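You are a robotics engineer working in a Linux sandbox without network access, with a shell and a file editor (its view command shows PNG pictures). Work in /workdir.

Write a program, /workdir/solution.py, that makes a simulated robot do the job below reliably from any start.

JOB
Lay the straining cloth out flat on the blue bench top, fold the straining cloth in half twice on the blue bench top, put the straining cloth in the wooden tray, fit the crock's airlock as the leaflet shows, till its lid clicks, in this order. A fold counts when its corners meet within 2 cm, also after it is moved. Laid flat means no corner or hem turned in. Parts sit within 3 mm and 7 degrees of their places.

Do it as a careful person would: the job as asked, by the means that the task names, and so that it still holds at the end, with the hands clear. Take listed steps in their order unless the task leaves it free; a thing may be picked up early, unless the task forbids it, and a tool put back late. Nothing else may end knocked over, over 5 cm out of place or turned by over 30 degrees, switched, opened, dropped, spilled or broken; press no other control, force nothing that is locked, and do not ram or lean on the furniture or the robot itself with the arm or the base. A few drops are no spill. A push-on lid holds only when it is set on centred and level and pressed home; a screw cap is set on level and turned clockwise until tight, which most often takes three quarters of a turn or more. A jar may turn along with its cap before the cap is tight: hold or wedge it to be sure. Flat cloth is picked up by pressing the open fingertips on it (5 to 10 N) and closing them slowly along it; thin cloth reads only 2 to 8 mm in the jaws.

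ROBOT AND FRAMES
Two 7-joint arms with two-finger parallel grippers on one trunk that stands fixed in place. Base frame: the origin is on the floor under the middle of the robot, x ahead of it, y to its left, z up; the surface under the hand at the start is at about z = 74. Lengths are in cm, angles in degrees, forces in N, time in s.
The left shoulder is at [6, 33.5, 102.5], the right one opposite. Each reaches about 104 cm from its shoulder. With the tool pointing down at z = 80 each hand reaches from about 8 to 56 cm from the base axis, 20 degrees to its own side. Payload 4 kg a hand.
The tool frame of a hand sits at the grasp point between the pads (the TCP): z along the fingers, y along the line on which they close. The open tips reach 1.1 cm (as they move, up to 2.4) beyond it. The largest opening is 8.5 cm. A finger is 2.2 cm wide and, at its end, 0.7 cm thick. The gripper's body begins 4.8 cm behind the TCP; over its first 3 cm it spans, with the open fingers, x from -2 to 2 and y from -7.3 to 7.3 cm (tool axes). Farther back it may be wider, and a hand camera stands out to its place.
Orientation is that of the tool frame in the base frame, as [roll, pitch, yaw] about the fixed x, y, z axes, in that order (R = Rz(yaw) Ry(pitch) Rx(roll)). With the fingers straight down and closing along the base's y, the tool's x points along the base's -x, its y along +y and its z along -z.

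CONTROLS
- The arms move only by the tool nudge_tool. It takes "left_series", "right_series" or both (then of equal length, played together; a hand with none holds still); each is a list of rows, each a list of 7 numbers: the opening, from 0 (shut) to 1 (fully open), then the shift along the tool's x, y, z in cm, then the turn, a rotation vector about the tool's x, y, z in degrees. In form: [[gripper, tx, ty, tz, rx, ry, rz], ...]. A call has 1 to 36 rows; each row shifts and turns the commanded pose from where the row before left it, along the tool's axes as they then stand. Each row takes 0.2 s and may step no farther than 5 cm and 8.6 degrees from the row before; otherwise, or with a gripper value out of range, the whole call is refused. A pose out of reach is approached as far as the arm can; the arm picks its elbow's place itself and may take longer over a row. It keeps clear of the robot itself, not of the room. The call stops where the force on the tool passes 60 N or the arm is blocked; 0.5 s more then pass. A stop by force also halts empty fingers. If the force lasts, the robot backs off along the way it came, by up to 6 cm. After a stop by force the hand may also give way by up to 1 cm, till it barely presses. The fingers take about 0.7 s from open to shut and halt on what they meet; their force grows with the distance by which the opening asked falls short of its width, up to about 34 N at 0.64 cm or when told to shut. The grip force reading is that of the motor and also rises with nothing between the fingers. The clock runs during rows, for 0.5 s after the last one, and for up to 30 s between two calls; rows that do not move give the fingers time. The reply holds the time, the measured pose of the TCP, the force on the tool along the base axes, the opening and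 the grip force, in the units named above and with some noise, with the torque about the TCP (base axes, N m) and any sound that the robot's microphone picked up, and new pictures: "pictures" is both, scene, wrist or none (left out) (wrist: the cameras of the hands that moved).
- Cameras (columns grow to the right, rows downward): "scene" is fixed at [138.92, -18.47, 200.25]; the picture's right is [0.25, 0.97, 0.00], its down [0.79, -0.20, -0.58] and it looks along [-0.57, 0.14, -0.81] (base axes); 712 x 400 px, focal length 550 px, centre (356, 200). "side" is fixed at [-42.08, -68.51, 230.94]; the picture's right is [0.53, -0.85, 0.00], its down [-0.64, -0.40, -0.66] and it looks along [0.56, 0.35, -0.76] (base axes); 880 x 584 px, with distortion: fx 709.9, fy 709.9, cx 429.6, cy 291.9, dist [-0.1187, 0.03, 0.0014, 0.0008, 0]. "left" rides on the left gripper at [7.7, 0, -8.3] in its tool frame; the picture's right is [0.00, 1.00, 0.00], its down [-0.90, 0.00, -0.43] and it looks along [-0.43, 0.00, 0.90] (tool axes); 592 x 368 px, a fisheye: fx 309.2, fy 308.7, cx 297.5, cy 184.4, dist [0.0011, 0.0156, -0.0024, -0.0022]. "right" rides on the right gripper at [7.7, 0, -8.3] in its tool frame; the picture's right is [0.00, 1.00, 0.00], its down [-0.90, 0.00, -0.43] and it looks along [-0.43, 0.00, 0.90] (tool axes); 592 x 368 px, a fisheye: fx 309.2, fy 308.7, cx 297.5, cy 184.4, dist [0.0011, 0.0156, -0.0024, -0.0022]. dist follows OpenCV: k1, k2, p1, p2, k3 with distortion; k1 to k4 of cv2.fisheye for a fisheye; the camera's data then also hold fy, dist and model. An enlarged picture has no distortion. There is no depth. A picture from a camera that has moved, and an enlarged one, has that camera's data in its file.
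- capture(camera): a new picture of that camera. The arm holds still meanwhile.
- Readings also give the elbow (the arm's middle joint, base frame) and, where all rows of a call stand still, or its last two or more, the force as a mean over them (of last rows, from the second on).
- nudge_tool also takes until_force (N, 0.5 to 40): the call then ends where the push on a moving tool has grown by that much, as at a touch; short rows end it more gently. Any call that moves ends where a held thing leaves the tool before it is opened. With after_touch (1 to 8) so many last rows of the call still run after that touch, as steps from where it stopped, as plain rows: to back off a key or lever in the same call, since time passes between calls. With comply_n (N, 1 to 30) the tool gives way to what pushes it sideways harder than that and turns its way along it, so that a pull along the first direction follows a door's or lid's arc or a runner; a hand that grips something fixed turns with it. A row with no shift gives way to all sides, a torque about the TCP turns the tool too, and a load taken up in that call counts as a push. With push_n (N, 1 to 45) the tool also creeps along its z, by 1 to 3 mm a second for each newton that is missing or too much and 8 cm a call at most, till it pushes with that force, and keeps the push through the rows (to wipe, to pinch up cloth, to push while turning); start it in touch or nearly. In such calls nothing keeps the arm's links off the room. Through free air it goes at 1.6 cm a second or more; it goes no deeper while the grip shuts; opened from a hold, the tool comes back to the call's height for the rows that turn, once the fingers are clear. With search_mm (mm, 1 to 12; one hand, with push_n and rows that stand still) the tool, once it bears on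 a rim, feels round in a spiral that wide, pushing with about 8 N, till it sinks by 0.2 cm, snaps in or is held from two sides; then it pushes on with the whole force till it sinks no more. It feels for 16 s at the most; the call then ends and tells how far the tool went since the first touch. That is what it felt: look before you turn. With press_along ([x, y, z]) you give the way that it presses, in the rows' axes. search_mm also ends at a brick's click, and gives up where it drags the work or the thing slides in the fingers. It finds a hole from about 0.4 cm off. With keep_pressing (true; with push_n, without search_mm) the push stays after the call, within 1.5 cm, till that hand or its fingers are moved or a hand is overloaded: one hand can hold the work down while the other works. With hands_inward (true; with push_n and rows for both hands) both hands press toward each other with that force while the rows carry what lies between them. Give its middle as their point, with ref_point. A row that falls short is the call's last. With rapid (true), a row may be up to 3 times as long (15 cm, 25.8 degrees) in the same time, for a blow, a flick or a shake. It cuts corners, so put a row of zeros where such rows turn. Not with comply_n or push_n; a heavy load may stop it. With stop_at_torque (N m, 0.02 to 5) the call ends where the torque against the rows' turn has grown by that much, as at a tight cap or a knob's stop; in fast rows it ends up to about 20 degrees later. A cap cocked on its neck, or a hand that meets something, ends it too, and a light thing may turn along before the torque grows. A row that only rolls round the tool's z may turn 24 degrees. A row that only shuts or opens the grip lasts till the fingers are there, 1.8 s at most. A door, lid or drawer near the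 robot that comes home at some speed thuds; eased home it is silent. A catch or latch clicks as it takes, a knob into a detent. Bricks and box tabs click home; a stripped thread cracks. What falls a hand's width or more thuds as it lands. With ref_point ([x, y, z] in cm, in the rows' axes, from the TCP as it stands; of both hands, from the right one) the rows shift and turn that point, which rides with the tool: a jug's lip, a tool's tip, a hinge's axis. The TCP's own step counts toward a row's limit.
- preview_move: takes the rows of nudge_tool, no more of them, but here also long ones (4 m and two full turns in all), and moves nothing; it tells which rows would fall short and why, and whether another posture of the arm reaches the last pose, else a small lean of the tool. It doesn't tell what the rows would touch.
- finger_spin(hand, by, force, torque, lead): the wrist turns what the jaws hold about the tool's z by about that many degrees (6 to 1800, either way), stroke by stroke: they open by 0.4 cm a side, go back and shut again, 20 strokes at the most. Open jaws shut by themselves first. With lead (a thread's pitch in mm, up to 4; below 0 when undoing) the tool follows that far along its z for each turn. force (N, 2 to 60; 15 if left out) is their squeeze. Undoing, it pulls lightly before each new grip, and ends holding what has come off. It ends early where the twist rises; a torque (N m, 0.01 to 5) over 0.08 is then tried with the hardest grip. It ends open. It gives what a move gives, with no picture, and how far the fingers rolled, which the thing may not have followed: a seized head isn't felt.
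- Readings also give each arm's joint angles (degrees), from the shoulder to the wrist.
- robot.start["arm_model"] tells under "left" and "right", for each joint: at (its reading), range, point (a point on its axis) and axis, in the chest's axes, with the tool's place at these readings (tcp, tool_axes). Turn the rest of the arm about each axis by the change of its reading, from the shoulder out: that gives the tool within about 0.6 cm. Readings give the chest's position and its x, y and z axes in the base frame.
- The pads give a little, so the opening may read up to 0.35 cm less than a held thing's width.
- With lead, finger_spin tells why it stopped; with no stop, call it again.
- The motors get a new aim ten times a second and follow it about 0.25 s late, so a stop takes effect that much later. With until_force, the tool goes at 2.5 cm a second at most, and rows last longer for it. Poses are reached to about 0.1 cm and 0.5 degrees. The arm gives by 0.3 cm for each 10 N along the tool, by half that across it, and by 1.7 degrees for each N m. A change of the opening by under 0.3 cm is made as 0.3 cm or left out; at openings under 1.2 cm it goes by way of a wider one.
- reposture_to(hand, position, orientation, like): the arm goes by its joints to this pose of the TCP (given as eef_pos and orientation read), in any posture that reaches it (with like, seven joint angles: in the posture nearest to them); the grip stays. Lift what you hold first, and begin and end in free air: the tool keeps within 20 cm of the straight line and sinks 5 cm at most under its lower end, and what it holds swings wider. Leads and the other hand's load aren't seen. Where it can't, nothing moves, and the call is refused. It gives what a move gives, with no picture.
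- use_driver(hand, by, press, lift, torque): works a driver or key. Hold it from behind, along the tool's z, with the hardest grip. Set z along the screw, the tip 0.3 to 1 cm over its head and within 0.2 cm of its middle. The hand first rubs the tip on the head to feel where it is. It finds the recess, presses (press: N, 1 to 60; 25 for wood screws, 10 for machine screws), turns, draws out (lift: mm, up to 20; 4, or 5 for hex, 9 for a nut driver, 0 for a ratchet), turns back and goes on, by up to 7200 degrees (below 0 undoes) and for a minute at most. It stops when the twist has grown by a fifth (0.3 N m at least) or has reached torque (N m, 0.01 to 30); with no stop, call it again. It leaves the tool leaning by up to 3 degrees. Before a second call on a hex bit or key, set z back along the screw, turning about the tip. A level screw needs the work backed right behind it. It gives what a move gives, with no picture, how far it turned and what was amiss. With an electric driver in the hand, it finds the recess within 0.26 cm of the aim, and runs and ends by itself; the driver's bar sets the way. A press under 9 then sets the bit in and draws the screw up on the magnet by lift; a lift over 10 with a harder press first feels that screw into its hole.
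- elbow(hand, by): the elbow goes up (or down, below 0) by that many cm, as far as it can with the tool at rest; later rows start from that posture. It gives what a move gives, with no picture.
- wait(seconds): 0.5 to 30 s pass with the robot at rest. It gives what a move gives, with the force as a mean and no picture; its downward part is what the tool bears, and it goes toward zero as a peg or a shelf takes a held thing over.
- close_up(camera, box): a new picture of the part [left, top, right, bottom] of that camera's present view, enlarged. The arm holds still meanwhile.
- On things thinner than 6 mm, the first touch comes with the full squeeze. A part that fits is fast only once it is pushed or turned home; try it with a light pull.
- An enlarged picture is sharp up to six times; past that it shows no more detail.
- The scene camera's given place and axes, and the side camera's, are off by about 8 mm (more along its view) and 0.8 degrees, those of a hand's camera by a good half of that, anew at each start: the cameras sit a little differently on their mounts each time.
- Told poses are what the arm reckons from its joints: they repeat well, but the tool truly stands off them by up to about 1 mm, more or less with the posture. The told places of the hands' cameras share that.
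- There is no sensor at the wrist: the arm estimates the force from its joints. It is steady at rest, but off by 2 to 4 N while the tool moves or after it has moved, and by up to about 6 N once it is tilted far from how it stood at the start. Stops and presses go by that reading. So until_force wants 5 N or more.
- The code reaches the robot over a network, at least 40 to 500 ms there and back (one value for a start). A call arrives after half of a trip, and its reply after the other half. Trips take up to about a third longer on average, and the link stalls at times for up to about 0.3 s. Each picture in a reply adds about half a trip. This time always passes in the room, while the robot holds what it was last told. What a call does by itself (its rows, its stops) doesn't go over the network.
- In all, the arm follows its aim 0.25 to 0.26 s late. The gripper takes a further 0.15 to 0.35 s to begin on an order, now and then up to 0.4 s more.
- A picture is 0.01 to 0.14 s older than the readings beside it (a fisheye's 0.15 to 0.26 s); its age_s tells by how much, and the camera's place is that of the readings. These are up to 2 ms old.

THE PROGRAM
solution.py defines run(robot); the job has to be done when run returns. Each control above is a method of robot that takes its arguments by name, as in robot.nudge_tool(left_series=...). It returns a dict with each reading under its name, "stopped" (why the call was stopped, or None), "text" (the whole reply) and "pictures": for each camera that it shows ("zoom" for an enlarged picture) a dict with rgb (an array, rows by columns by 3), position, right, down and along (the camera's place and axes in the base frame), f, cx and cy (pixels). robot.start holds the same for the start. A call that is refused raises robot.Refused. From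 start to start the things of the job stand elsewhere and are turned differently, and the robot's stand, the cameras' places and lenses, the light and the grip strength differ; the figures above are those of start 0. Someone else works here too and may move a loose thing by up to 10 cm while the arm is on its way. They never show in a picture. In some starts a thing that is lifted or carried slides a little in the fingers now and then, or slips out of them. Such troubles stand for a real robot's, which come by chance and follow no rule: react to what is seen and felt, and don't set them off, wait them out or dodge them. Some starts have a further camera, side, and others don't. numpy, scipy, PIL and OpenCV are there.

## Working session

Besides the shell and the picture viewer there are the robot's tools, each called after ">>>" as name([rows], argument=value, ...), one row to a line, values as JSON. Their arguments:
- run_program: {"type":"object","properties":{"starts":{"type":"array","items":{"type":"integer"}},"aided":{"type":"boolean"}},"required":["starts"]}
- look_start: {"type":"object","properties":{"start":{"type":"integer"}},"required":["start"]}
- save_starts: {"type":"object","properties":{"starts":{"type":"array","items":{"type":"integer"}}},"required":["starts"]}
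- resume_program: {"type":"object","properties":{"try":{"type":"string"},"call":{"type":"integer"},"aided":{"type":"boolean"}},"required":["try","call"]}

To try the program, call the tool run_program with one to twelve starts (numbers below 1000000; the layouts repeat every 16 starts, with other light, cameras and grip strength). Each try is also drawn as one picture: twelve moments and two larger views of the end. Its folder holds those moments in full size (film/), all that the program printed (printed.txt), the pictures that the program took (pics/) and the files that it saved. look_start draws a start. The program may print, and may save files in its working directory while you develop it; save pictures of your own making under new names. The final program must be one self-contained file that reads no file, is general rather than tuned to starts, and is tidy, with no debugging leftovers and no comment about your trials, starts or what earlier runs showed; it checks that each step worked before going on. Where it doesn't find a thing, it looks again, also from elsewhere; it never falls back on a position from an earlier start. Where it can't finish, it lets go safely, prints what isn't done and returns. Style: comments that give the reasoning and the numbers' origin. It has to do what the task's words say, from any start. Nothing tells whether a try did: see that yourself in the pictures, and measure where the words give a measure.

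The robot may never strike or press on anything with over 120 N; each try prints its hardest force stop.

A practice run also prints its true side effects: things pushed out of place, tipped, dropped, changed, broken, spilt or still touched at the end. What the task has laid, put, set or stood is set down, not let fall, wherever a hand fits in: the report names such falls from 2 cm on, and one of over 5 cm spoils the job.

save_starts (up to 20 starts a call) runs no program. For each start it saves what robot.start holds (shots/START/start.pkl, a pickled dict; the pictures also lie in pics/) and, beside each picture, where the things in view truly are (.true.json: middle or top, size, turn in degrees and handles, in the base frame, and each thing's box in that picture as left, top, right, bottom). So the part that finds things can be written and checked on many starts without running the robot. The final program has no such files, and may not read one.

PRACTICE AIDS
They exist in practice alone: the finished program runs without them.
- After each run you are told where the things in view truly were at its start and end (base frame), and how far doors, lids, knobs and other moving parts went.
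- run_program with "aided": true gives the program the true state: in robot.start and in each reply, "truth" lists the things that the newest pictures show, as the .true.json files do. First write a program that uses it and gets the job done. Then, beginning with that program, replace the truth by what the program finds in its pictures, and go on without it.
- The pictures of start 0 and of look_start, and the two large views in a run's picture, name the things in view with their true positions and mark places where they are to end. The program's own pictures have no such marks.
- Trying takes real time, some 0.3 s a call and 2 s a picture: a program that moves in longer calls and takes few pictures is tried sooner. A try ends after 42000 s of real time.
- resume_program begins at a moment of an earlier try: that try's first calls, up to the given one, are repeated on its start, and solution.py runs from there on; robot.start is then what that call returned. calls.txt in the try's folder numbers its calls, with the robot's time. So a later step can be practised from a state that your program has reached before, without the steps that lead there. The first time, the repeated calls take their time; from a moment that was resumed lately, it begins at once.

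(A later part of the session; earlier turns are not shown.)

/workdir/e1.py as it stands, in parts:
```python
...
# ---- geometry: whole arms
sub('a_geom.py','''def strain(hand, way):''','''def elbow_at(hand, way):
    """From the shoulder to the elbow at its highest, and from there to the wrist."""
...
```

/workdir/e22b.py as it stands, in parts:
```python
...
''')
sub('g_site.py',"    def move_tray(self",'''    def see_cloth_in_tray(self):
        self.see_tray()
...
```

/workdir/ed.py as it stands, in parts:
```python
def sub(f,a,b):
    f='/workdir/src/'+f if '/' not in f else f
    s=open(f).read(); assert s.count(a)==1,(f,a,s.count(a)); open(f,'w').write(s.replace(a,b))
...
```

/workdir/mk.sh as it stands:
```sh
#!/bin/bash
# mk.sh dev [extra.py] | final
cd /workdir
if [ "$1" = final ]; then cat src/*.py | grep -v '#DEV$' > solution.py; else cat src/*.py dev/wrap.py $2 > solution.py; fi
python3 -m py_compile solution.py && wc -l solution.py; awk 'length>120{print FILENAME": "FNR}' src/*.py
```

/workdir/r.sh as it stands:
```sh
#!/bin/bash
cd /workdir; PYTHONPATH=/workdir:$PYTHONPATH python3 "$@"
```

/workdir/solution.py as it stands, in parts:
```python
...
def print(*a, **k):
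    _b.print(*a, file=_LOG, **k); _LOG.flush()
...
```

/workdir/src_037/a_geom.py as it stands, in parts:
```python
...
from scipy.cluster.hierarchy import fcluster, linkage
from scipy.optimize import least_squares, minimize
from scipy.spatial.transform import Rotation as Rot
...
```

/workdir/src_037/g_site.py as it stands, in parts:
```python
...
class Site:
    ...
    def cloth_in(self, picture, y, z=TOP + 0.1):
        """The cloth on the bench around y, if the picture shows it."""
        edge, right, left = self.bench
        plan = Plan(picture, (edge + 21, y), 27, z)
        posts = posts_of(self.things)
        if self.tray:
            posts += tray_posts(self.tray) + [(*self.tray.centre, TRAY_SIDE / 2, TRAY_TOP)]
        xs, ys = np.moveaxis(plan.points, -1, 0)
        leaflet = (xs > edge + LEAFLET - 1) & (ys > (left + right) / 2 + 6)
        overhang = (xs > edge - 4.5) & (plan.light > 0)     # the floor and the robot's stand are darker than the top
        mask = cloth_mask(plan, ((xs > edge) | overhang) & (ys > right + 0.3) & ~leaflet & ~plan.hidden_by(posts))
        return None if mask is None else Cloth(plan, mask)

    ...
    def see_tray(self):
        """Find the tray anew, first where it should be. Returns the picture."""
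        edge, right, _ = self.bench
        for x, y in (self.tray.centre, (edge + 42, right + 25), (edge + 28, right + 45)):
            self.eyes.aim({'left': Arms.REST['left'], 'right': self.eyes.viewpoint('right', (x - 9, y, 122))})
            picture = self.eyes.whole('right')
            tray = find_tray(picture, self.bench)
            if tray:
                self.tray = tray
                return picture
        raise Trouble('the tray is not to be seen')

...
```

```bash
cd /workdir; grep -n "def locate" mock2.py; sed -i 's/def locate(\(.*\)rise=0\(\.0\)\?,/def locate(\1rise=0.0,trust=0.3,/' mock2.py; grep -n "def locate" mock2.py; OMP_NUM_THREADS=1 ./r.sh mock2.py 1 2 7 2>&1 | tail -20 | cut -c1-220
```

```text
117:    def locate(s,guess,edges,reach,rise=0,axis=UP,**k):
117:    def locate(s,guess,edges,reach,rise=0.0,trust=0.3,axis=UP,**k):
2 edge 37.2 yb -5 lane -13 t 721 ['-18/58', '-12/50', '-12/50', '-13/50', '-13/50'] ['LIFT ring 19.0 [0. 0. 3.]', 'LIFT bung 23.6 [0. 0. 3.]', 'cup cost 0.3', 'LIFT cup 14.0 [ 2. -4.  3.]', 'LIFT float 27.2 [0. 0. 3.]', 
     pinch.hands=0.6 let_go.right.tray=0.8 let_go_of_faces.right.tray=0.2 turn_back.right.tray=2.0
7 edge 42.2 yb 5 lane -7 t 714 ['-14/50', '-7/50', '-7/50', '-7/50', '-7/50'] ['LIFT ring 14.2 [2. 0. 3.]', 'LIFT bung 12.9 [3. 0. 3.]', 'cup cost 0.3', 'LIFT cup 13.5 [2. 0. 7.]', 'LIFT float 15.1 [0. 0. 3.]', 'LIFT lid
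     turn_back.right.tray=0.2 grip.left.things=0.2
{'survey': 7, 'measure_edge': 2, 'see_tray': 20, 'move_tray': 37, 'see_cloth': 56, 'pinch': 47, 'pinch_pass': 59, 'let_go': 9, 'slide': 62, 'take_corners': 60, 'elbow': 26, 'draw_by_faces': 32, 'let_go_of_faces': 22, 're
```

```bash
cd /workdir; ./mk.sh final; cp -r src src_038; cp solution.py solution_038.py; grep -n -E "peek|wrists|note\(|note_round|_cloth\(\)|force_restart|DEV|pickle|open\(" solution.py; python3 -m pyflakes solution.py 2>&1 | head; tail -c 600 solution.py
```

```text
2128 solution.py
1308:        cloth = self.site.see_cloth()
1316:        cloth = self.site.see_cloth()
1552:            cloth = self.site.see_cloth()
python3.13: No module named pyflakes
CK_STEPS.values())
    to_do = set(steps)
    try:
        site.survey()
        put_cloth_away(site, to_do)
        site.arms.rest()
        site.arms.make_room(site.bench.right + 12)
        airlock = Airlock(site)
        for name, step in AIRLOCK_STEPS.items():
            airlock.fit(name)
            to_do.discard(step)
        print('Done.')
    except (Trouble, robot.Refused) as trouble:
        print('Stopped: %s. Not done: %s.' % (trouble, ', '.join(step for step in steps if step in to_do)))
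    site.arms.play({hand: [site.arms.raised(hand, 104), Arms.REST[hand]] for hand in HANDS})
```

```bash
cd /workdir; cat > names.py <<'E'
import ast,builtins,symtable
src=open('solution.py').read()
top=symtable.symtable(src,'s','exec')
defined={s.get_name() for s in top.get_symbols() if s.is_assigned() or s.is_imported() or s.is_namespace()}|set(dir(builtins))
used=set()
def walk(t):
    for s in t.get_symbols():
        if s.is_referenced() and (s.is_global() or t is top):
            used.add(s.get_name())
            if s.get_name() not in defined: print('UNDEFINED',s.get_name(),t.get_name())
        if t is not top and t.get_type()=='function' and s.is_local() and not s.is_referenced() and s.get_name()!='_' and not any(s.get_name() in [x.get_name() for x in c.get_symbols() if x.is_free()] for c in t.get_children()): print('unused local',s.get_name(),t.get_name())
    for c in t.get_children(): walk(c)
walk(top)
print('unused globals',[n for n in defined-set(dir(builtins)) if n not in used])
tree=ast.parse(src)
attrs={n.attr for n in ast.walk(tree) if isinstance(n,ast.Attribute) and isinstance(n.ctx,ast.Load)}
for c in tree.body:
    if isinstance(c,ast.ClassDef):
        for f in c.body:
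            if isinstance(f,ast.FunctionDef) and f.name not in attrs and f.name!='__init__': print('unused method',c.name,f.name)
E
python3 names.py
```

```text
unused local .0 genexpr
unused local .0 genexpr
unused local finger hand_balls
unused local first play
unused local within go
unused local .0 genexpr
unused local x hidden_by
unused local y hidden_by
unused local radius hidden_by
unused local top hidden_by
unused local self viewpoint
unused local .0 genexpr
unused local .0 genexpr
unused local .0 genexpr
unused local tray tray_posts
unused local shapes posts_of
unused local .0 genexpr
unused local centre find_things
unused local half find_things
unused local .0 genexpr
unused local squeezed find_round
unused local shifts find_round
unused local .0 genexpr
unused local .0 genexpr
unused local .0 genexpr
unused local .0 genexpr
unused local tally outline
unused local .0 genexpr
unused local x survey
unused local y survey
unused local turn survey
unused local .0 genexpr
unused local .0 genexpr
unused local left see_cloth
unused local covered see_cloth
unused local .0 genexpr
unused local hand face_release
unused local way face_release
unused local gap face_release
unused local hand fold_ways
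unused local start fold_ways
unused local end fold_ways
unused local last fold_ways
unused local dip fold_ways
unused local .0 genexpr
unused local .0 genexpr
unused local .0 genexpr
unused local self both
unused local ways both
unused local self down
unused local self holders
unused local .0 genexpr
unused local hand lambda
unused local inward stroke
unused local fingers stroke
unused local hand lambda
unused local hand lambda
unused local .0 genexpr
unused local hand lambda
unused local hand lambda
unused local hand lambda
unused local hand lambda
unused local .0 genexpr
unused local .0 genexpr
unused local self over
unused local .0 genexpr
unused local name others
unused local .0 genexpr
unused local .0 genexpr
unused local .0 genexpr
unused local posts easy_place
unused local .0 genexpr
unused local .0 genexpr
unused local .0 genexpr
unused local .0 genexpr
unused local .0 genexpr
unused local .0 genexpr
unused local .0 genexpr
unused local R insert
unused local error insert
unused local .0 genexpr
unused local R seat_home
unused local .0 genexpr
unused globals ['run', 'minimize']
```

```bash
cd /workdir; python3 - <<'E'
from ed import *
sub('a_geom.py','import least_squares, minimize','import least_squares')
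sub('g_site.py','''        edge, right, left = self.bench
        places =''','''        edge, right, _ = self.bench
        places =''')
E
grep -n "minimize" src/*.py dev/wrap.py mock2.py; ./mk.sh final; rm -r src_038; cp -r src src_038; cp solution.py solution_038.py; python3 names.py | grep -v "unused local"; md5sum solution.py
```

```text
2128 solution.py
unused globals ['run']
3535302df9d7fae9e0616c2791e18d8c  solution.py
```

>>> run_program(starts=[400,401,402,403,404,405,406,407,408,409,410,411])

```text
start 400: the program ran to its end; ended at 1091 s after 472 calls; force stops 0; side effects: none; picture: runs/038_start400/film.png
truly, at the start (base frame, cm): straining cloth middle [51.3, -13.0, 76.1], its own corners [[45.2, -5.8, 74.1], [41.5, -16.4, 74.7], [50.7, -24.7, 74.1], [53.1, -5.4, 75.2]], 23% lying open; blue bench top top [72.0, -9.9, 74.0], turned -90.0 degrees; wooden tray top [65.3, -36.8, 74.4], turned -82.0 degrees; cider crock middle [62.9, 17.5, 81.6], turned -142.0 degrees; green neck ring middle [42.8, 41.3, 74.5], turned -165.0 degrees; rubber bung middle [54.8, 31.9, 75.4], turned 73.0 degrees; airlock cup middle [47.1, 22.2, 77.5], turned 139.0 degrees; yellow float middle [61.8, 4.2, 76.0], turned -25.0 degrees; red airlock lid middle [57.8, 41.7, 75.1], turned 44.0 degrees; drilled block middle [45.5, 31.1, 75.5], turned -90.0 degrees; airlock leaflet middle [87.3, 25.0, 87.3], turned -104.0 degrees
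truly, at the end (base frame, cm): straining cloth middle [67.7, -36.7, 75.0], its own corners [[72.4, -25.8, 74.5], [73.3, -26.5, 74.5], [72.6, -27.3, 75.2], [73.2, -27.8, 75.4]], 25% lying open; blue bench top top [72.0, -9.9, 74.0], turned -90.0 degrees; wooden tray top [65.4, -37.3, 74.4], turned -82.0 degrees; cider crock middle [62.9, 17.5, 81.6], turned -142.0 degrees; green neck ring middle [63.0, 17.5, 87.3], turned -105.0 degrees; rubber bung middle [63.0, 17.5, 89.0], turned 72.0 degrees; airlock cup middle [63.0, 17.5, 91.7], turned 153.0 degrees; yellow float middle [63.0, 17.5, 93.6], turned -41.0 degrees; red airlock lid middle [63.0, 17.5, 95.1], turned 44.0 degrees; drilled block middle [45.5, 31.1, 75.5], turned -90.0 degrees; wooden tray middle [65.4, -37.3, 75.7], turned -82.0 degrees; airlock leaflet middle [87.3, 25.0, 87.3], turned -104.0 degrees
Trouble with the cloth after 325 s: the corners of the fold do not meet.
Done.

start 401: the program ran to its end; ended at 603 s after 308 calls; force stops 0; side effects: none; picture: runs/038_start401/film.png
truly, at the start (base frame, cm): straining cloth middle [52.8, -3.6, 75.9], its own corners [[45.9, 2.5, 74.1], [41.3, -6.2, 75.3], [51.2, -14.3, 74.3], [64.1, 1.9, 74.1]], 31% lying open; blue bench top top [67.0, 0.1, 74.0], turned -90.0 degrees; wooden tray top [57.0, -36.4, 74.4], turned -85.0 degrees; cider crock middle [70.9, 22.9, 81.6], turned -161.0 degrees; green neck ring middle [51.2, 27.7, 74.5], turned -45.0 degrees; rubber bung middle [59.1, 35.7, 75.4], turned -117.0 degrees; airlock cup middle [47.7, 14.1, 77.5], turned 168.0 degrees; yellow float middle [46.6, 36.5, 76.0], turned 124.0 degrees; red airlock lid middle [62.7, 49.5, 75.1], turned 82.0 degrees; drilled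 block middle [40.5, 41.1, 75.5], turned -90.0 degrees; wooden tray middle [57.0, -36.4, 75.7], turned -85.0 degrees
truly, at the end (base frame, cm): straining cloth middle [57.8, -36.7, 74.8], its own corners [[65.2, -26.4, 74.5], [65.5, -27.3, 75.1], [64.7, -26.3, 74.9], [65.6, -27.0, 74.7]], 26% lying open; blue bench top top [67.0, 0.1, 74.0], turned -90.0 degrees; wooden tray top [57.1, -36.8, 74.4], turned -86.0 degrees; cider crock middle [70.9, 22.9, 81.6], turned -161.0 degrees; green neck ring middle [71.0, 22.8, 87.3], turned -59.0 degrees; rubber bung middle [70.9, 22.8, 89.0], turned -119.0 degrees; airlock cup middle [70.9, 22.8, 91.7], turned 171.0 degrees; yellow float middle [70.9, 22.8, 93.6], turned 157.0 degrees; red airlock lid middle [70.9, 22.8, 95.1], turned 88.0 degrees; wooden tray middle [57.1, -36.8, 75.7], turned -86.0 degrees; drilled block middle [40.5, 41.1, 75.5], turned -90.0 degrees
Done.

start 402: the program ran to its end; ended at 813 s after 370 calls; force stops 0; side effects: none; picture: runs/038_start402/film.png
truly, at the start (base frame, cm): straining cloth middle [54.4, -10.2, 76.0], its own corners [[45.7, -6.3, 74.1], [44.2, -15.3, 77.3], [58.0, -20.3, 74.1], [63.6, 2.7, 74.1]], 29% lying open; blue bench top top [72.0, -4.9, 74.0], turned -90.0 degrees; wooden tray top [60.4, -44.0, 74.4], turned -63.0 degrees; cider crock middle [74.3, 15.8, 81.6], turned 157.0 degrees; green neck ring middle [55.9, 20.1, 74.5], turned 99.0 degrees; rubber bung middle [60.6, 29.5, 75.4], turned -63.0 degrees; airlock cup middle [50.2, 14.8, 75.7], turned 83.0 degrees; yellow float middle [64.0, 35.2, 76.0], turned 131.0 degrees; red airlock lid middle [62.7, 42.4, 75.1], turned -14.0 degrees; drilled block middle [45.5,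 36.1, 75.5], turned -90.0 degrees
truly, at the end (base frame, cm): straining cloth middle [62.0, -44.7, 74.8], its own corners [[65.9, -33.0, 74.5], [65.7, -32.7, 75.0], [65.9, -32.5, 74.7], [65.4, -33.1, 74.6]], 26% lying open; blue bench top top [72.0, -4.9, 74.0], turned -90.0 degrees; wooden tray top [60.8, -44.5, 74.4], turned -63.0 degrees; cider crock middle [74.3, 15.8, 81.6], turned 157.0 degrees; green neck ring middle [74.3, 15.8, 87.3], turned 53.0 degrees; rubber bung middle [74.4, 15.7, 89.0], turned -62.0 degrees; airlock cup middle [74.3, 15.7, 91.7], turned 77.0 degrees; yellow float middle [74.3, 15.7, 93.6], turned 143.0 degrees; red airlock lid middle [74.3, 15.7, 95.1], turned -10.0 degrees; drilled block middle [45.5, 36.1, 75.5], turned -90.0 degrees; wooden tray middle [60.8, -44.5, 75.7], turned -63.0 degrees
Fitting the airlock: the seat of the cup is not to be seen
Fitting the airlock: the seat of the cup is not to be seen
Done.

start 403: the program ran to its end; ended at 694 s after 343 calls; force stops 0; side effects: none; picture: runs/038_start403/film.png
truly, at the start (base frame, cm): straining cloth middle [57.8, -1.9, 76.2], its own corners [[50.2, 4.1, 74.1], [47.2, -5.3, 76.2], [59.1, -11.5, 74.1], [57.9, 4.8, 76.3]], 23% lying open; blue bench top top [72.0, -4.9, 74.0], turned -90.0 degrees; wooden tray top [62.3, -39.1, 74.4], turned -114.0 degrees; cider crock middle [71.4, 21.3, 81.6], turned -75.0 degrees; green neck ring middle [47.1, 11.1, 74.5], turned 108.0 degrees; rubber bung middle [60.1, 36.0, 75.4], turned -54.0 degrees; airlock cup middle [64.5, 46.6, 77.5], turned 21.0 degrees; yellow float middle [51.4, 26.3, 76.0], turned -74.0 degrees; red airlock lid middle [53.3, 46.1, 75.1], turned -59.0 degrees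; drilled block middle [45.5, 36.1, 75.5], turned -90.0 degrees; wooden tray middle [62.3, -39.1, 75.7], turned -114.0 degrees
truly, at the end (base frame, cm): straining cloth middle [63.2, -38.9, 74.9], its own corners [[74.7, -33.4, 74.8], [73.9, -33.0, 74.5], [73.9, -33.5, 75.1], [74.5, -33.6, 74.9]], 26% lying open; blue bench top top [72.0, -4.9, 74.0], turned -90.0 degrees; wooden tray top [62.4, -39.4, 74.4], turned -114.0 degrees; cider crock middle [71.5, 21.3, 81.6], turned -75.0 degrees; green neck ring middle [71.5, 21.3, 87.3], turned 108.0 degrees; rubber bung middle [71.4, 21.3, 89.0], turned -56.0 degrees; airlock cup middle [71.5, 21.3, 91.7], turned 21.0 degrees; yellow float middle [71.4, 21.4, 93.6], turned -77.0 degrees; red airlock lid middle [71.5, 21.3, 95.1], turned -59.0 degrees; drilled block middle [45.5, 36.1, 75.5], turned -90.0 degrees; wooden tray middle [62.4, -39.4, 75.7], turned -114.0 degrees
Done.

start 404: the program ran to its end; ended at 592 s after 286 calls; force stops 0; side effects: none; picture: runs/038_start404/film.png
truly, at the start (base frame, cm): straining cloth middle [55.4, 0.9, 75.9], its own corners [[48.2, 7.1, 74.1], [43.9, -2.7, 75.1], [55.7, -9.5, 74.1], [66.9, 6.9, 74.1]], 29% lying open; blue bench top top [72.0, 0.1, 74.0], turned -90.0 degrees; wooden tray top [57.8, -32.9, 74.4], turned -94.0 degrees; cider crock middle [73.2, 20.7, 81.6], turned 149.0 degrees; green neck ring middle [50.2, 16.3, 74.5], turned -139.0 degrees; rubber bung middle [69.1, 45.4, 75.4], turned -175.0 degrees; airlock cup middle [59.8, 31.9, 77.5], turned -69.0 degrees; yellow float middle [58.6, 25.2, 76.0], turned -151.0 degrees; red airlock lid middle [56.1, 43.5, 75.1], turned -17.0 degrees; drilled block middle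 [45.5, 41.1, 75.5], turned -90.0 degrees; wooden tray middle [57.8, -32.9, 75.7], turned -94.0 degrees
truly, at the end (base frame, cm): straining cloth middle [59.4, -32.6, 74.7], its own corners [[68.6, -24.0, 74.5], [68.3, -24.5, 75.3], [68.3, -24.4, 75.1], [68.6, -24.1, 75.1]], 26% lying open; blue bench top top [72.0, 0.1, 74.0], turned -90.0 degrees; wooden tray top [58.3, -33.5, 74.4], turned -93.0 degrees; cider crock middle [73.3, 20.7, 81.6], turned 149.0 degrees; green neck ring middle [73.3, 20.7, 87.3], turned -146.0 degrees; rubber bung middle [73.3, 20.7, 89.0], turned 179.0 degrees; airlock cup middle [73.3, 20.7, 91.7], turned -75.0 degrees; yellow float middle [73.4, 20.6, 93.6], turned -154.0 degrees; red airlock lid middle [73.3, 20.7, 95.1], turned -30.0 degrees; drilled block middle [45.5, 41.1, 75.5], turned -90.0 degrees; wooden tray middle [58.3, -33.5, 75.7], turned -93.0 degrees
Done.

start 405: the program ran to its end; ended at 750 s after 334 calls; force stops 0; side effects: none; picture: runs/038_start405/film.png
truly, at the start (base frame, cm): straining cloth middle [53.7, -0.9, 75.8], its own corners [[45.0, 3.2, 74.1], [43.0, -6.2, 76.1], [56.5, -12.4, 74.1], [65.0, 12.4, 74.1]], 32% lying open; blue bench top top [72.0, 0.1, 74.0], turned -90.0 degrees; wooden tray top [58.2, -33.1, 74.4], turned -102.0 degrees; cider crock middle [69.8, 44.1, 81.6], turned 91.0 degrees; green neck ring middle [49.8, 29.3, 74.5], turned 175.0 degrees; rubber bung middle [58.3, 52.4, 75.4], turned 16.0 degrees; airlock cup middle [66.3, 14.4, 77.5], turned 80.0 degrees; yellow float middle [69.4, 24.7, 76.0], turned 40.0 degrees; red airlock lid middle [52.3, 22.2, 75.1], turned -99.0 degrees; drilled block middle [45.5, 41.1, 75.5], turned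 -90.0 degrees
truly, at the end (base frame, cm): straining cloth middle [59.0, -33.8, 74.8], its own corners [[69.1, -26.6, 74.6], [69.3, -26.3, 74.8], [69.0, -26.3, 75.0], [69.4, -27.0, 74.6]], 26% lying open; blue bench top top [72.0, 0.1, 74.0], turned -90.0 degrees; wooden tray top [58.2, -33.3, 74.4], turned -102.0 degrees; cider crock middle [69.9, 44.1, 81.6], turned 91.0 degrees; green neck ring middle [69.9, 44.1, 87.3], turned 174.0 degrees; rubber bung middle [69.9, 44.1, 89.0], turned 16.0 degrees; airlock cup middle [69.9, 44.1, 91.7], turned 82.0 degrees; yellow float middle [69.9, 44.0, 93.6], turned 43.0 degrees; red airlock lid middle [69.9, 44.1, 95.1], turned -90.0 degrees; drilled block middle [45.5, 41.1, 75.5], turned -90.0 degrees; wooden tray middle [58.2, -33.3, 75.7], turned -102.0 degrees; airlock leaflet middle [90.2, 30.7, 87.3], turned -96.0 degrees
Fitting the airlock: the fingers missed the ring
Done.

start 406: the program ran to its end; ended at 611 s after 314 calls; force stops 0; side effects: none; picture: runs/038_start406/film.png
truly, at the start (base frame, cm): straining cloth middle [53.9, -1.6, 76.0], its own corners [[45.5, 1.9, 74.1], [44.0, -8.5, 75.9], [57.1, -10.3, 74.2], [64.2, 11.6, 74.1]], 28% lying open; blue bench top top [67.0, 0.1, 74.0], turned -90.0 degrees; wooden tray top [58.8, -30.5, 74.4], turned -84.0 degrees; cider crock middle [63.5, 31.7, 81.6], turned -44.0 degrees; green neck ring middle [36.4, 32.8, 74.5], turned -104.0 degrees; rubber bung middle [34.9, 20.5, 75.4], turned 149.0 degrees; airlock cup middle [44.6, 32.6, 77.5], turned 96.0 degrees; yellow float middle [37.0, 25.6, 76.0], turned -63.0 degrees; red airlock lid middle [47.3, 14.7, 75.1], turned 80.0 degrees; drilled block middle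 [40.5, 41.1, 75.5], turned -90.0 degrees
truly, at the end (base frame, cm): straining cloth middle [59.6, -30.6, 74.8], its own corners [[65.5, -19.5, 74.8], [65.7, -19.8, 75.2], [65.7, -19.7, 74.5], [65.5, -19.6, 74.6]], 26% lying open; blue bench top top [67.0, 0.1, 74.0], turned -90.0 degrees; wooden tray top [59.0, -31.0, 74.4], turned -83.0 degrees; cider crock middle [63.5, 31.7, 81.6], turned -44.0 degrees; green neck ring middle [63.5, 31.6, 87.3], turned -133.0 degrees; rubber bung middle [63.6, 31.7, 89.0], turned 91.0 degrees; airlock cup middle [63.6, 31.7, 91.7], turned 144.0 degrees; yellow float middle [63.6, 31.6, 93.6], turned -104.0 degrees; red airlock lid middle [63.6, 31.7, 95.1], turned 89.0 degrees; wooden tray middle [59.0, -31.0, 75.7], turned -83.0 degrees; drilled block middle [40.5, 41.1, 75.5], turned -90.0 degrees; airlock leaflet middle [88.2, 38.4, 87.3], turned -86.0 degrees
Done.

start 407: the program ran to its end; ended at 727 s after 334 calls; force stops 0; side effects: none; picture: runs/038_start407/film.png
truly, at the start (base frame, cm): straining cloth middle [58.1, 9.5, 76.1], its own corners [[50.3, 13.6, 74.1], [47.1, 5.1, 75.0], [62.4, -2.1, 74.1], [58.1, 13.6, 77.2]], 24% lying open; blue bench top top [77.0, 5.1, 74.0], turned -90.0 degrees; wooden tray top [70.4, -31.6, 74.4], turned -63.0 degrees; cider crock middle [70.5, 38.8, 81.6], turned -137.0 degrees; green neck ring middle [56.1, 38.1, 74.5], turned 173.0 degrees; rubber bung middle [54.8, 57.6, 75.4], turned 16.0 degrees; airlock cup middle [55.3, 25.8, 75.7], turned -164.0 degrees; yellow float middle [57.1, 21.6, 76.0], turned 119.0 degrees; red airlock lid middle [67.2, 55.3, 75.1], turned -23.0 degrees; drilled block middle [50.5, 46.1, 75.5],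 turned -90.0 degrees; wooden tray middle [70.4, -31.6, 75.7], turned -63.0 degrees
truly, at the end (base frame, cm): straining cloth middle [70.8, -31.1, 74.8], its own corners [[73.1, -18.9, 75.1], [72.7, -18.8, 75.0], [73.7, -18.9, 74.6], [73.2, -18.9, 74.5]], 26% lying open; blue bench top top [77.0, 5.1, 74.0], turned -90.0 degrees; wooden tray top [70.4, -31.9, 74.4], turned -63.0 degrees; cider crock middle [70.5, 38.8, 81.6], turned -137.0 degrees; green neck ring middle [70.5, 38.7, 87.3], turned -157.0 degrees; rubber bung middle [70.5, 38.8, 89.0], turned 21.0 degrees; airlock cup middle [70.5, 38.8, 91.7], turned 15.0 degrees; yellow float middle [70.4, 38.8, 93.6], turned 122.0 degrees; red airlock lid middle [70.5, 38.8, 95.1], turned -30.0 degrees; drilled block middle [50.5, 46.1, 75.5], turned -90.0 degrees; wooden tray middle [70.4, -31.9, 75.7], turned -63.0 degrees
Done.

start 408: the program ran to its end; ended at 693 s after 311 calls; force stops 0; side effects: none; picture: runs/038_start408/film.png
truly, at the start (base frame, cm): straining cloth middle [58.8, -7.6, 75.9], its own corners [[52.9, 0.0, 74.1], [48.4, -9.8, 74.9], [57.3, -17.9, 74.1], [75.3, -3.0, 74.1]], 28% lying open; blue bench top top [72.0, -9.9, 74.0], turned -90.0 degrees; wooden tray top [68.1, -46.7, 74.4], turned -108.0 degrees; cider crock middle [65.9, 16.5, 81.6], turned 154.0 degrees; green neck ring middle [51.3, 13.8, 74.5], turned 17.0 degrees; rubber bung middle [48.4, 3.2, 75.4], turned -113.0 degrees; airlock cup middle [56.6, 29.8, 77.5], turned 3.0 degrees; yellow float middle [60.9, 45.2, 76.0], turned 26.0 degrees; red airlock lid middle [72.7, 36.0, 75.1], turned 43.0 degrees; drilled block middle [45.5, 31.1, 75.5], turned -90.0 degrees
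truly, at the end (base frame, cm): straining cloth middle [69.5, -46.8, 74.7], its own corners [[79.4, -39.9, 74.9], [79.5, -40.1, 75.1], [79.7, -39.2, 74.5], [79.9, -39.5, 74.6]], 26% lying open; blue bench top top [72.0, -9.9, 74.0], turned -90.0 degrees; wooden tray top [67.8, -47.1, 74.4], turned -108.0 degrees; cider crock middle [66.0, 16.5, 81.6], turned 154.0 degrees; green neck ring middle [66.0, 16.5, 87.3], turned 31.0 degrees; rubber bung middle [66.0, 16.4, 89.0], turned -116.0 degrees; airlock cup middle [66.1, 16.4, 91.7], turned 2.0 degrees; yellow float middle [66.1, 16.3, 93.6], turned 28.0 degrees; red airlock lid middle [66.1, 16.4, 95.1], turned 42.0 degrees; drilled block middle [45.5, 31.1, 75.5], turned -90.0 degrees; wooden tray middle [67.8, -47.1, 75.7], turned -108.0 degrees
Done.

start 409: the program ran to its end; ended at 630 s after 301 calls; force stops 0; side effects: none; picture: runs/038_start409/film.png
truly, at the start (base frame, cm): straining cloth middle [62.7, -8.9, 75.9], its own corners [[54.6, -5.9, 74.1], [53.5, -15.1, 75.2], [69.6, -15.1, 74.1], [62.3, -5.8, 77.5]], 25% lying open; blue bench top top [72.0, -9.9, 74.0], turned -90.0 degrees; wooden tray top [64.2, -51.4, 74.4], turned -71.0 degrees; cider crock middle [73.4, 18.1, 81.6], turned 141.0 degrees; green neck ring middle [61.3, 39.7, 74.5], turned -101.0 degrees; rubber bung middle [56.4, 29.4, 75.4], turned -124.0 degrees; airlock cup middle [72.1, 35.0, 77.5], turned -158.0 degrees; yellow float middle [40.8, 22.2, 76.0], turned 87.0 degrees; red airlock lid middle [60.4, 19.6, 75.1], turned -32.0 degrees; drilled block middle [45.5, 31.1, 75.5], turned -90.0 degrees
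truly, at the end (base frame, cm): straining cloth middle [65.5, -52.1, 74.7], its own corners [[71.0, -40.5, 74.5], [70.3, -41.1, 75.2], [70.3, -40.8, 75.0], [70.8, -40.6, 74.7]], 27% lying open; blue bench top top [72.0, -9.9, 74.0], turned -90.0 degrees; wooden tray top [64.4, -52.5, 74.4], turned -71.0 degrees; cider crock middle [73.4, 18.1, 81.6], turned 141.0 degrees; green neck ring middle [73.5, 18.1, 87.3], turned -101.0 degrees; rubber bung middle [73.5, 18.1, 89.0], turned -121.0 degrees; airlock cup middle [73.5, 18.1, 91.7], turned -156.0 degrees; yellow float middle [73.6, 18.0, 93.6], turned 54.0 degrees; red airlock lid middle [73.5, 18.1, 95.1], turned -60.0 degrees; drilled block middle [45.5, 31.1, 75.5], turned -90.0 degrees; wooden tray middle [64.4, -52.5, 75.7], turned -71.0 degrees
Done.

start 410: the program ran to its end; ended at 35 s after 22 calls; force stops 0; side effects: none; picture: runs/038_start410/film.png
truly, at the start (base frame, cm): straining cloth middle [57.2, 2.3, 76.0], its own corners [[51.5, 8.9, 74.1], [46.3, 0.5, 74.7], [57.9, -9.1, 74.1], [69.0, 9.3, 74.1]], 25% lying open; blue bench top top [72.0, 0.1, 74.0], turned -90.0 degrees; wooden tray top [69.7, -39.5, 74.4], turned -66.0 degrees; cider crock middle [72.6, 26.9, 81.6], turned -67.0 degrees; green neck ring middle [42.8, 49.8, 74.5], turned -159.0 degrees; rubber bung middle [57.8, 42.0, 75.4], turned -81.0 degrees; airlock cup middle [43.1, 27.0, 77.5], turned -169.0 degrees; yellow float middle [69.7, 48.0, 76.0], turned 98.0 degrees; red airlock lid middle [59.3, 29.2, 75.1], turned -7.0 degrees; drilled block middle [45.5, 41.1, 75.5], turned -90.0 degrees
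truly, at the end (base frame, cm): straining cloth middle [57.2, 2.3, 76.0], its own corners [[51.5, 8.9, 74.1], [46.3, 0.5, 74.7], [57.9, -9.1, 74.1], [69.0, 9.3, 74.1]], 25% lying open; blue bench top top [72.0, 0.1, 74.0], turned -90.0 degrees; wooden tray top [69.7, -39.5, 74.4], turned -66.0 degrees; cider crock middle [72.6, 26.9, 81.6], turned -67.0 degrees; green neck ring middle [42.8, 49.8, 74.5], turned -159.0 degrees; rubber bung middle [57.8, 42.0, 75.4], turned -81.0 degrees; airlock cup middle [43.1, 27.0, 77.5], turned -169.0 degrees; yellow float middle [69.7, 48.0, 76.0], turned 98.0 degrees; red airlock lid middle [59.3, 29.2, 75.1], turned -7.0 degrees; drilled block middle [45.5, 41.1, 75.5], turned -90.0 degrees; airlock leaflet middle [93.1, 37.6, 87.3], turned -85.0 degrees
Stopped: the bench's edge is not to be seen. Not done: lay the cloth flat, fold it twice, put it in the tray, fit the ring, fit the bung, fit the cup, fit the float, fit the lid.

start 411: the program ran to its end; ended at 674 s after 333 calls; force stops 0; side effects: none; picture: runs/038_start411/film.png
truly, at the start (base frame, cm): straining cloth middle [50.9, -17.3, 76.0], its own corners [[44.8, -9.6, 74.1], [40.7, -20.8, 75.3], [51.9, -28.4, 74.1], [67.4, -10.0, 74.1]], 28% lying open; blue bench top top [67.0, -14.9, 74.0], turned -90.0 degrees; wooden tray top [53.0, -43.3, 74.4], turned -102.0 degrees; cider crock middle [69.7, 7.4, 81.6], turned -26.0 degrees; green neck ring middle [46.3, 34.5, 74.5], turned 172.0 degrees; rubber bung middle [57.3, 34.2, 75.4], turned -58.0 degrees; airlock cup middle [49.8, -0.1, 77.5], turned 157.0 degrees; yellow float middle [57.2, 24.3, 76.0], turned 123.0 degrees; red airlock lid middle [49.4, 8.1, 75.1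], turned 70.0 degrees; drilled block middle [40.5, 26.1, 75.5], turned -90.0 degrees; wooden tray middle [53.0, -43.3, 75.7], turned -102.0 degrees
truly, at the end (base frame, cm): straining cloth middle [55.2, -43.0, 75.0], its own corners [[65.0, -35.9, 74.6], [65.1, -36.3, 74.8], [64.8, -36.2, 75.4], [64.7, -36.2, 74.5]], 25% lying open; blue bench top top [67.0, -14.9, 74.0], turned -90.0 degrees; wooden tray top [52.9, -43.2, 74.4], turned -102.0 degrees; cider crock middle [69.7, 7.3, 81.6], turned -26.0 degrees; green neck ring middle [69.8, 7.3, 87.3], turned 112.0 degrees; rubber bung middle [69.8, 7.3, 89.0], turned -60.0 degrees; airlock cup middle [69.8, 7.3, 91.7], turned 157.0 degrees; yellow float middle [69.9, 7.3, 93.6], turned 129.0 degrees; red airlock lid middle [69.8, 7.3, 95.1], turned 69.0 degrees; drilled block middle [40.5, 26.1, 75.5], turned -90.0 degrees; wooden tray middle [52.9, -43.2, 75.7], turned -102.0 degrees; airlock leaflet middle [89.9, 25.1, 87.3], turned -90.0 degrees
Done.
```

```bash
cd /workdir; md5sum solution.py; python3 - <<'E'
import numpy as np
C={400:[[72.4,-25.8,74.5],[73.3,-26.5,74.5],[72.6,-27.3,75.2],[73.2,-27.8,75.4]],
401:[[65.2,-26.4,74.5],[65.5,-27.3,75.1],[64.7,-26.3,74.9],[65.6,-27.0,74.7]],
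402:[[65.9,-33.0,74.5],[65.7,-32.7,75.0],[65.9,-32.5,74.7],[65.4,-33.1,74.6]],
403:[[74.7,-33.4,74.8],[73.9,-33.0,74.5],[73.9,-33.5,75.1],[74.5,-33.6,74.9]],
404:[[68.6,-24.0,74.5],[68.3,-24.5,75.3],[68.3,-24.4,75.1],[68.6,-24.1,75.1]],
405:[[69.1,-26.6,74.6],[69.3,-26.3,74.8],[69.0,-26.3,75.0],[69.4,-27.0,74.6]],
406:[[65.5,-19.5,74.8],[65.7,-19.8,75.2],[65.7,-19.7,74.5],[65.5,-19.6,74.6]],
407:[[73.1,-18.9,75.1],[72.7,-18.8,75.0],[73.7,-18.9,74.6],[73.2,-18.9,74.5]],
408:[[79.4,-39.9,74.9],[79.5,-40.1,75.1],[79.7,-39.2,74.5],[79.9,-39.5,74.6]],
409:[[71.0,-40.5,74.5],[70.3,-41.1,75.2],[70.3,-40.8,75.0],[70.8,-40.6,74.7]],
411:[[65.0,-35.9,74.6],[65.1,-36.3,74.8],[64.8,-36.2,75.4],[64.7,-36.2,74.5]]}
for k,T in C.items():
    T=np.array(T); print(k, round(np.linalg.norm(T[:,None]-T[None],axis=-1).max(),2))
E
ls runs/038_start410 runs/038_start410/pics; cat runs/038_start410/calls.txt | cut -c1-160
```

```text
3535302df9d7fae9e0616c2791e18d8c  solution.py
400 2.33
401 1.3
402 0.79
403 0.94
404 0.99
405 0.9
406 0.71
407 1.08
408 1.1
409 1.16
411 0.91
runs/038_start410:
calls.txt
film
film.png
pics
printed.txt
solution.py

runs/038_start410/pics:
000_left.json
000_left.png
000_right.json
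000_right.png
000_scene.json
000_scene.png
000_side.json
000_side.png
002_left.json
002_left.png
003_right.json
003_right.png
006_left.json
006_left.png
007_right.json
007_right.png
009_left.json
009_left.png
010_right.json
010_right.png
013_left.json
013_left.png
014_right.json
014_right.png
016_left.json
016_left.png
018_right.json
018_right.png
021_zoom.json
021_zoom.png
023_zoom.json
023_zoom.png
026_zoom.json
026_zoom.png
1 3.3 s nudge_tool
2 3.5 s capture
3 3.8 s capture
4 7.4 s nudge_tool
5 7.6 s capture
6 7.9 s capture
7 11.7 s nudge_tool
8 11.9 s capture
9 12.2 s capture
10 15.6 s nudge_tool
11 15.8 s capture
12 16.1 s capture
13 20.6 s nudge_tool
14 20.8 s capture
15 21.1 s capture
16 27.3 s nudge_tool
17 27.5 s close_up
18 29.8 s nudge_tool
19 30.0 s close_up
20 32.9 s nudge_tool
21 33.1 s close_up
22 35.1 s nudge_tool
```

View /workdir/runs/038_start410/film.png

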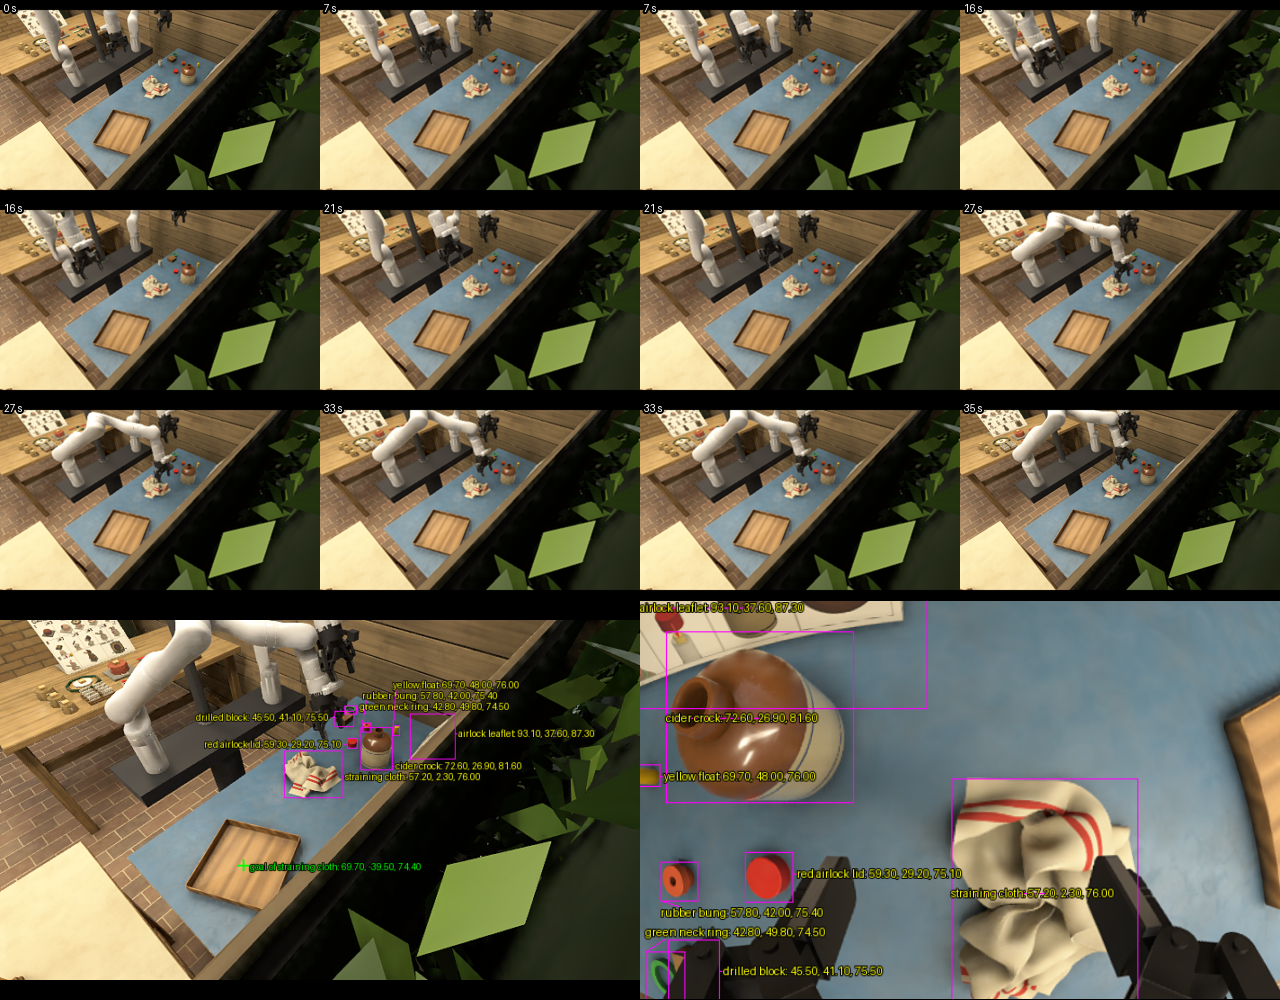

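```bash
cd /workdir; cat r.sh; cat runs/038_start410/pics/003_right.json; echo; cat runs/038_start410/pics/021_zoom.json; echo; python3 - <<'E'
from PIL import Image
import glob
fs=['002_left','003_right','006_left','007_right','009_left','010_right','013_left','014_right','016_left','018_right','021_zoom','023_zoom','026_zoom']
W=Image.new('RGB',(4*440,4*275))
for i,f in enumerate(fs):
    im=Image.open('runs/038_start410/pics/%s.png'%f).convert('RGB'); im.thumbnail((440,275)); W.paste(im,(i%4*440,i//4*275))
W.save('v/a.png')
E
```

```text
#!/bin/bash
cd /workdir; PYTHONPATH=/workdir:$PYTHONPATH python3 "$@"
{"position": [52.0, -21.06, 122.0], "right": [1.0, -0.0014, 0.0034], "down": [-0.0014, -1.0, -0.0022], "along": [0.0034, 0.0022, -1.0], "f": 309.2, "cx": 297.5, "cy": 184.4, "fy": 308.7, "dist": [0.0011, 0.0156, -0.0024, -0.0022], "model": "fisheye", "age_s": 0.228}
{"position": [72.3, 3.69, 98.94], "right": [-0.0041, -1.0, 0.0014], "down": [-0.9859, 0.0043, 0.1677], "along": [-0.1677, -0.0007, -0.9859], "f": 681.3, "cx": 339.5, "cy": 287.3, "age_s": 0.233}
```

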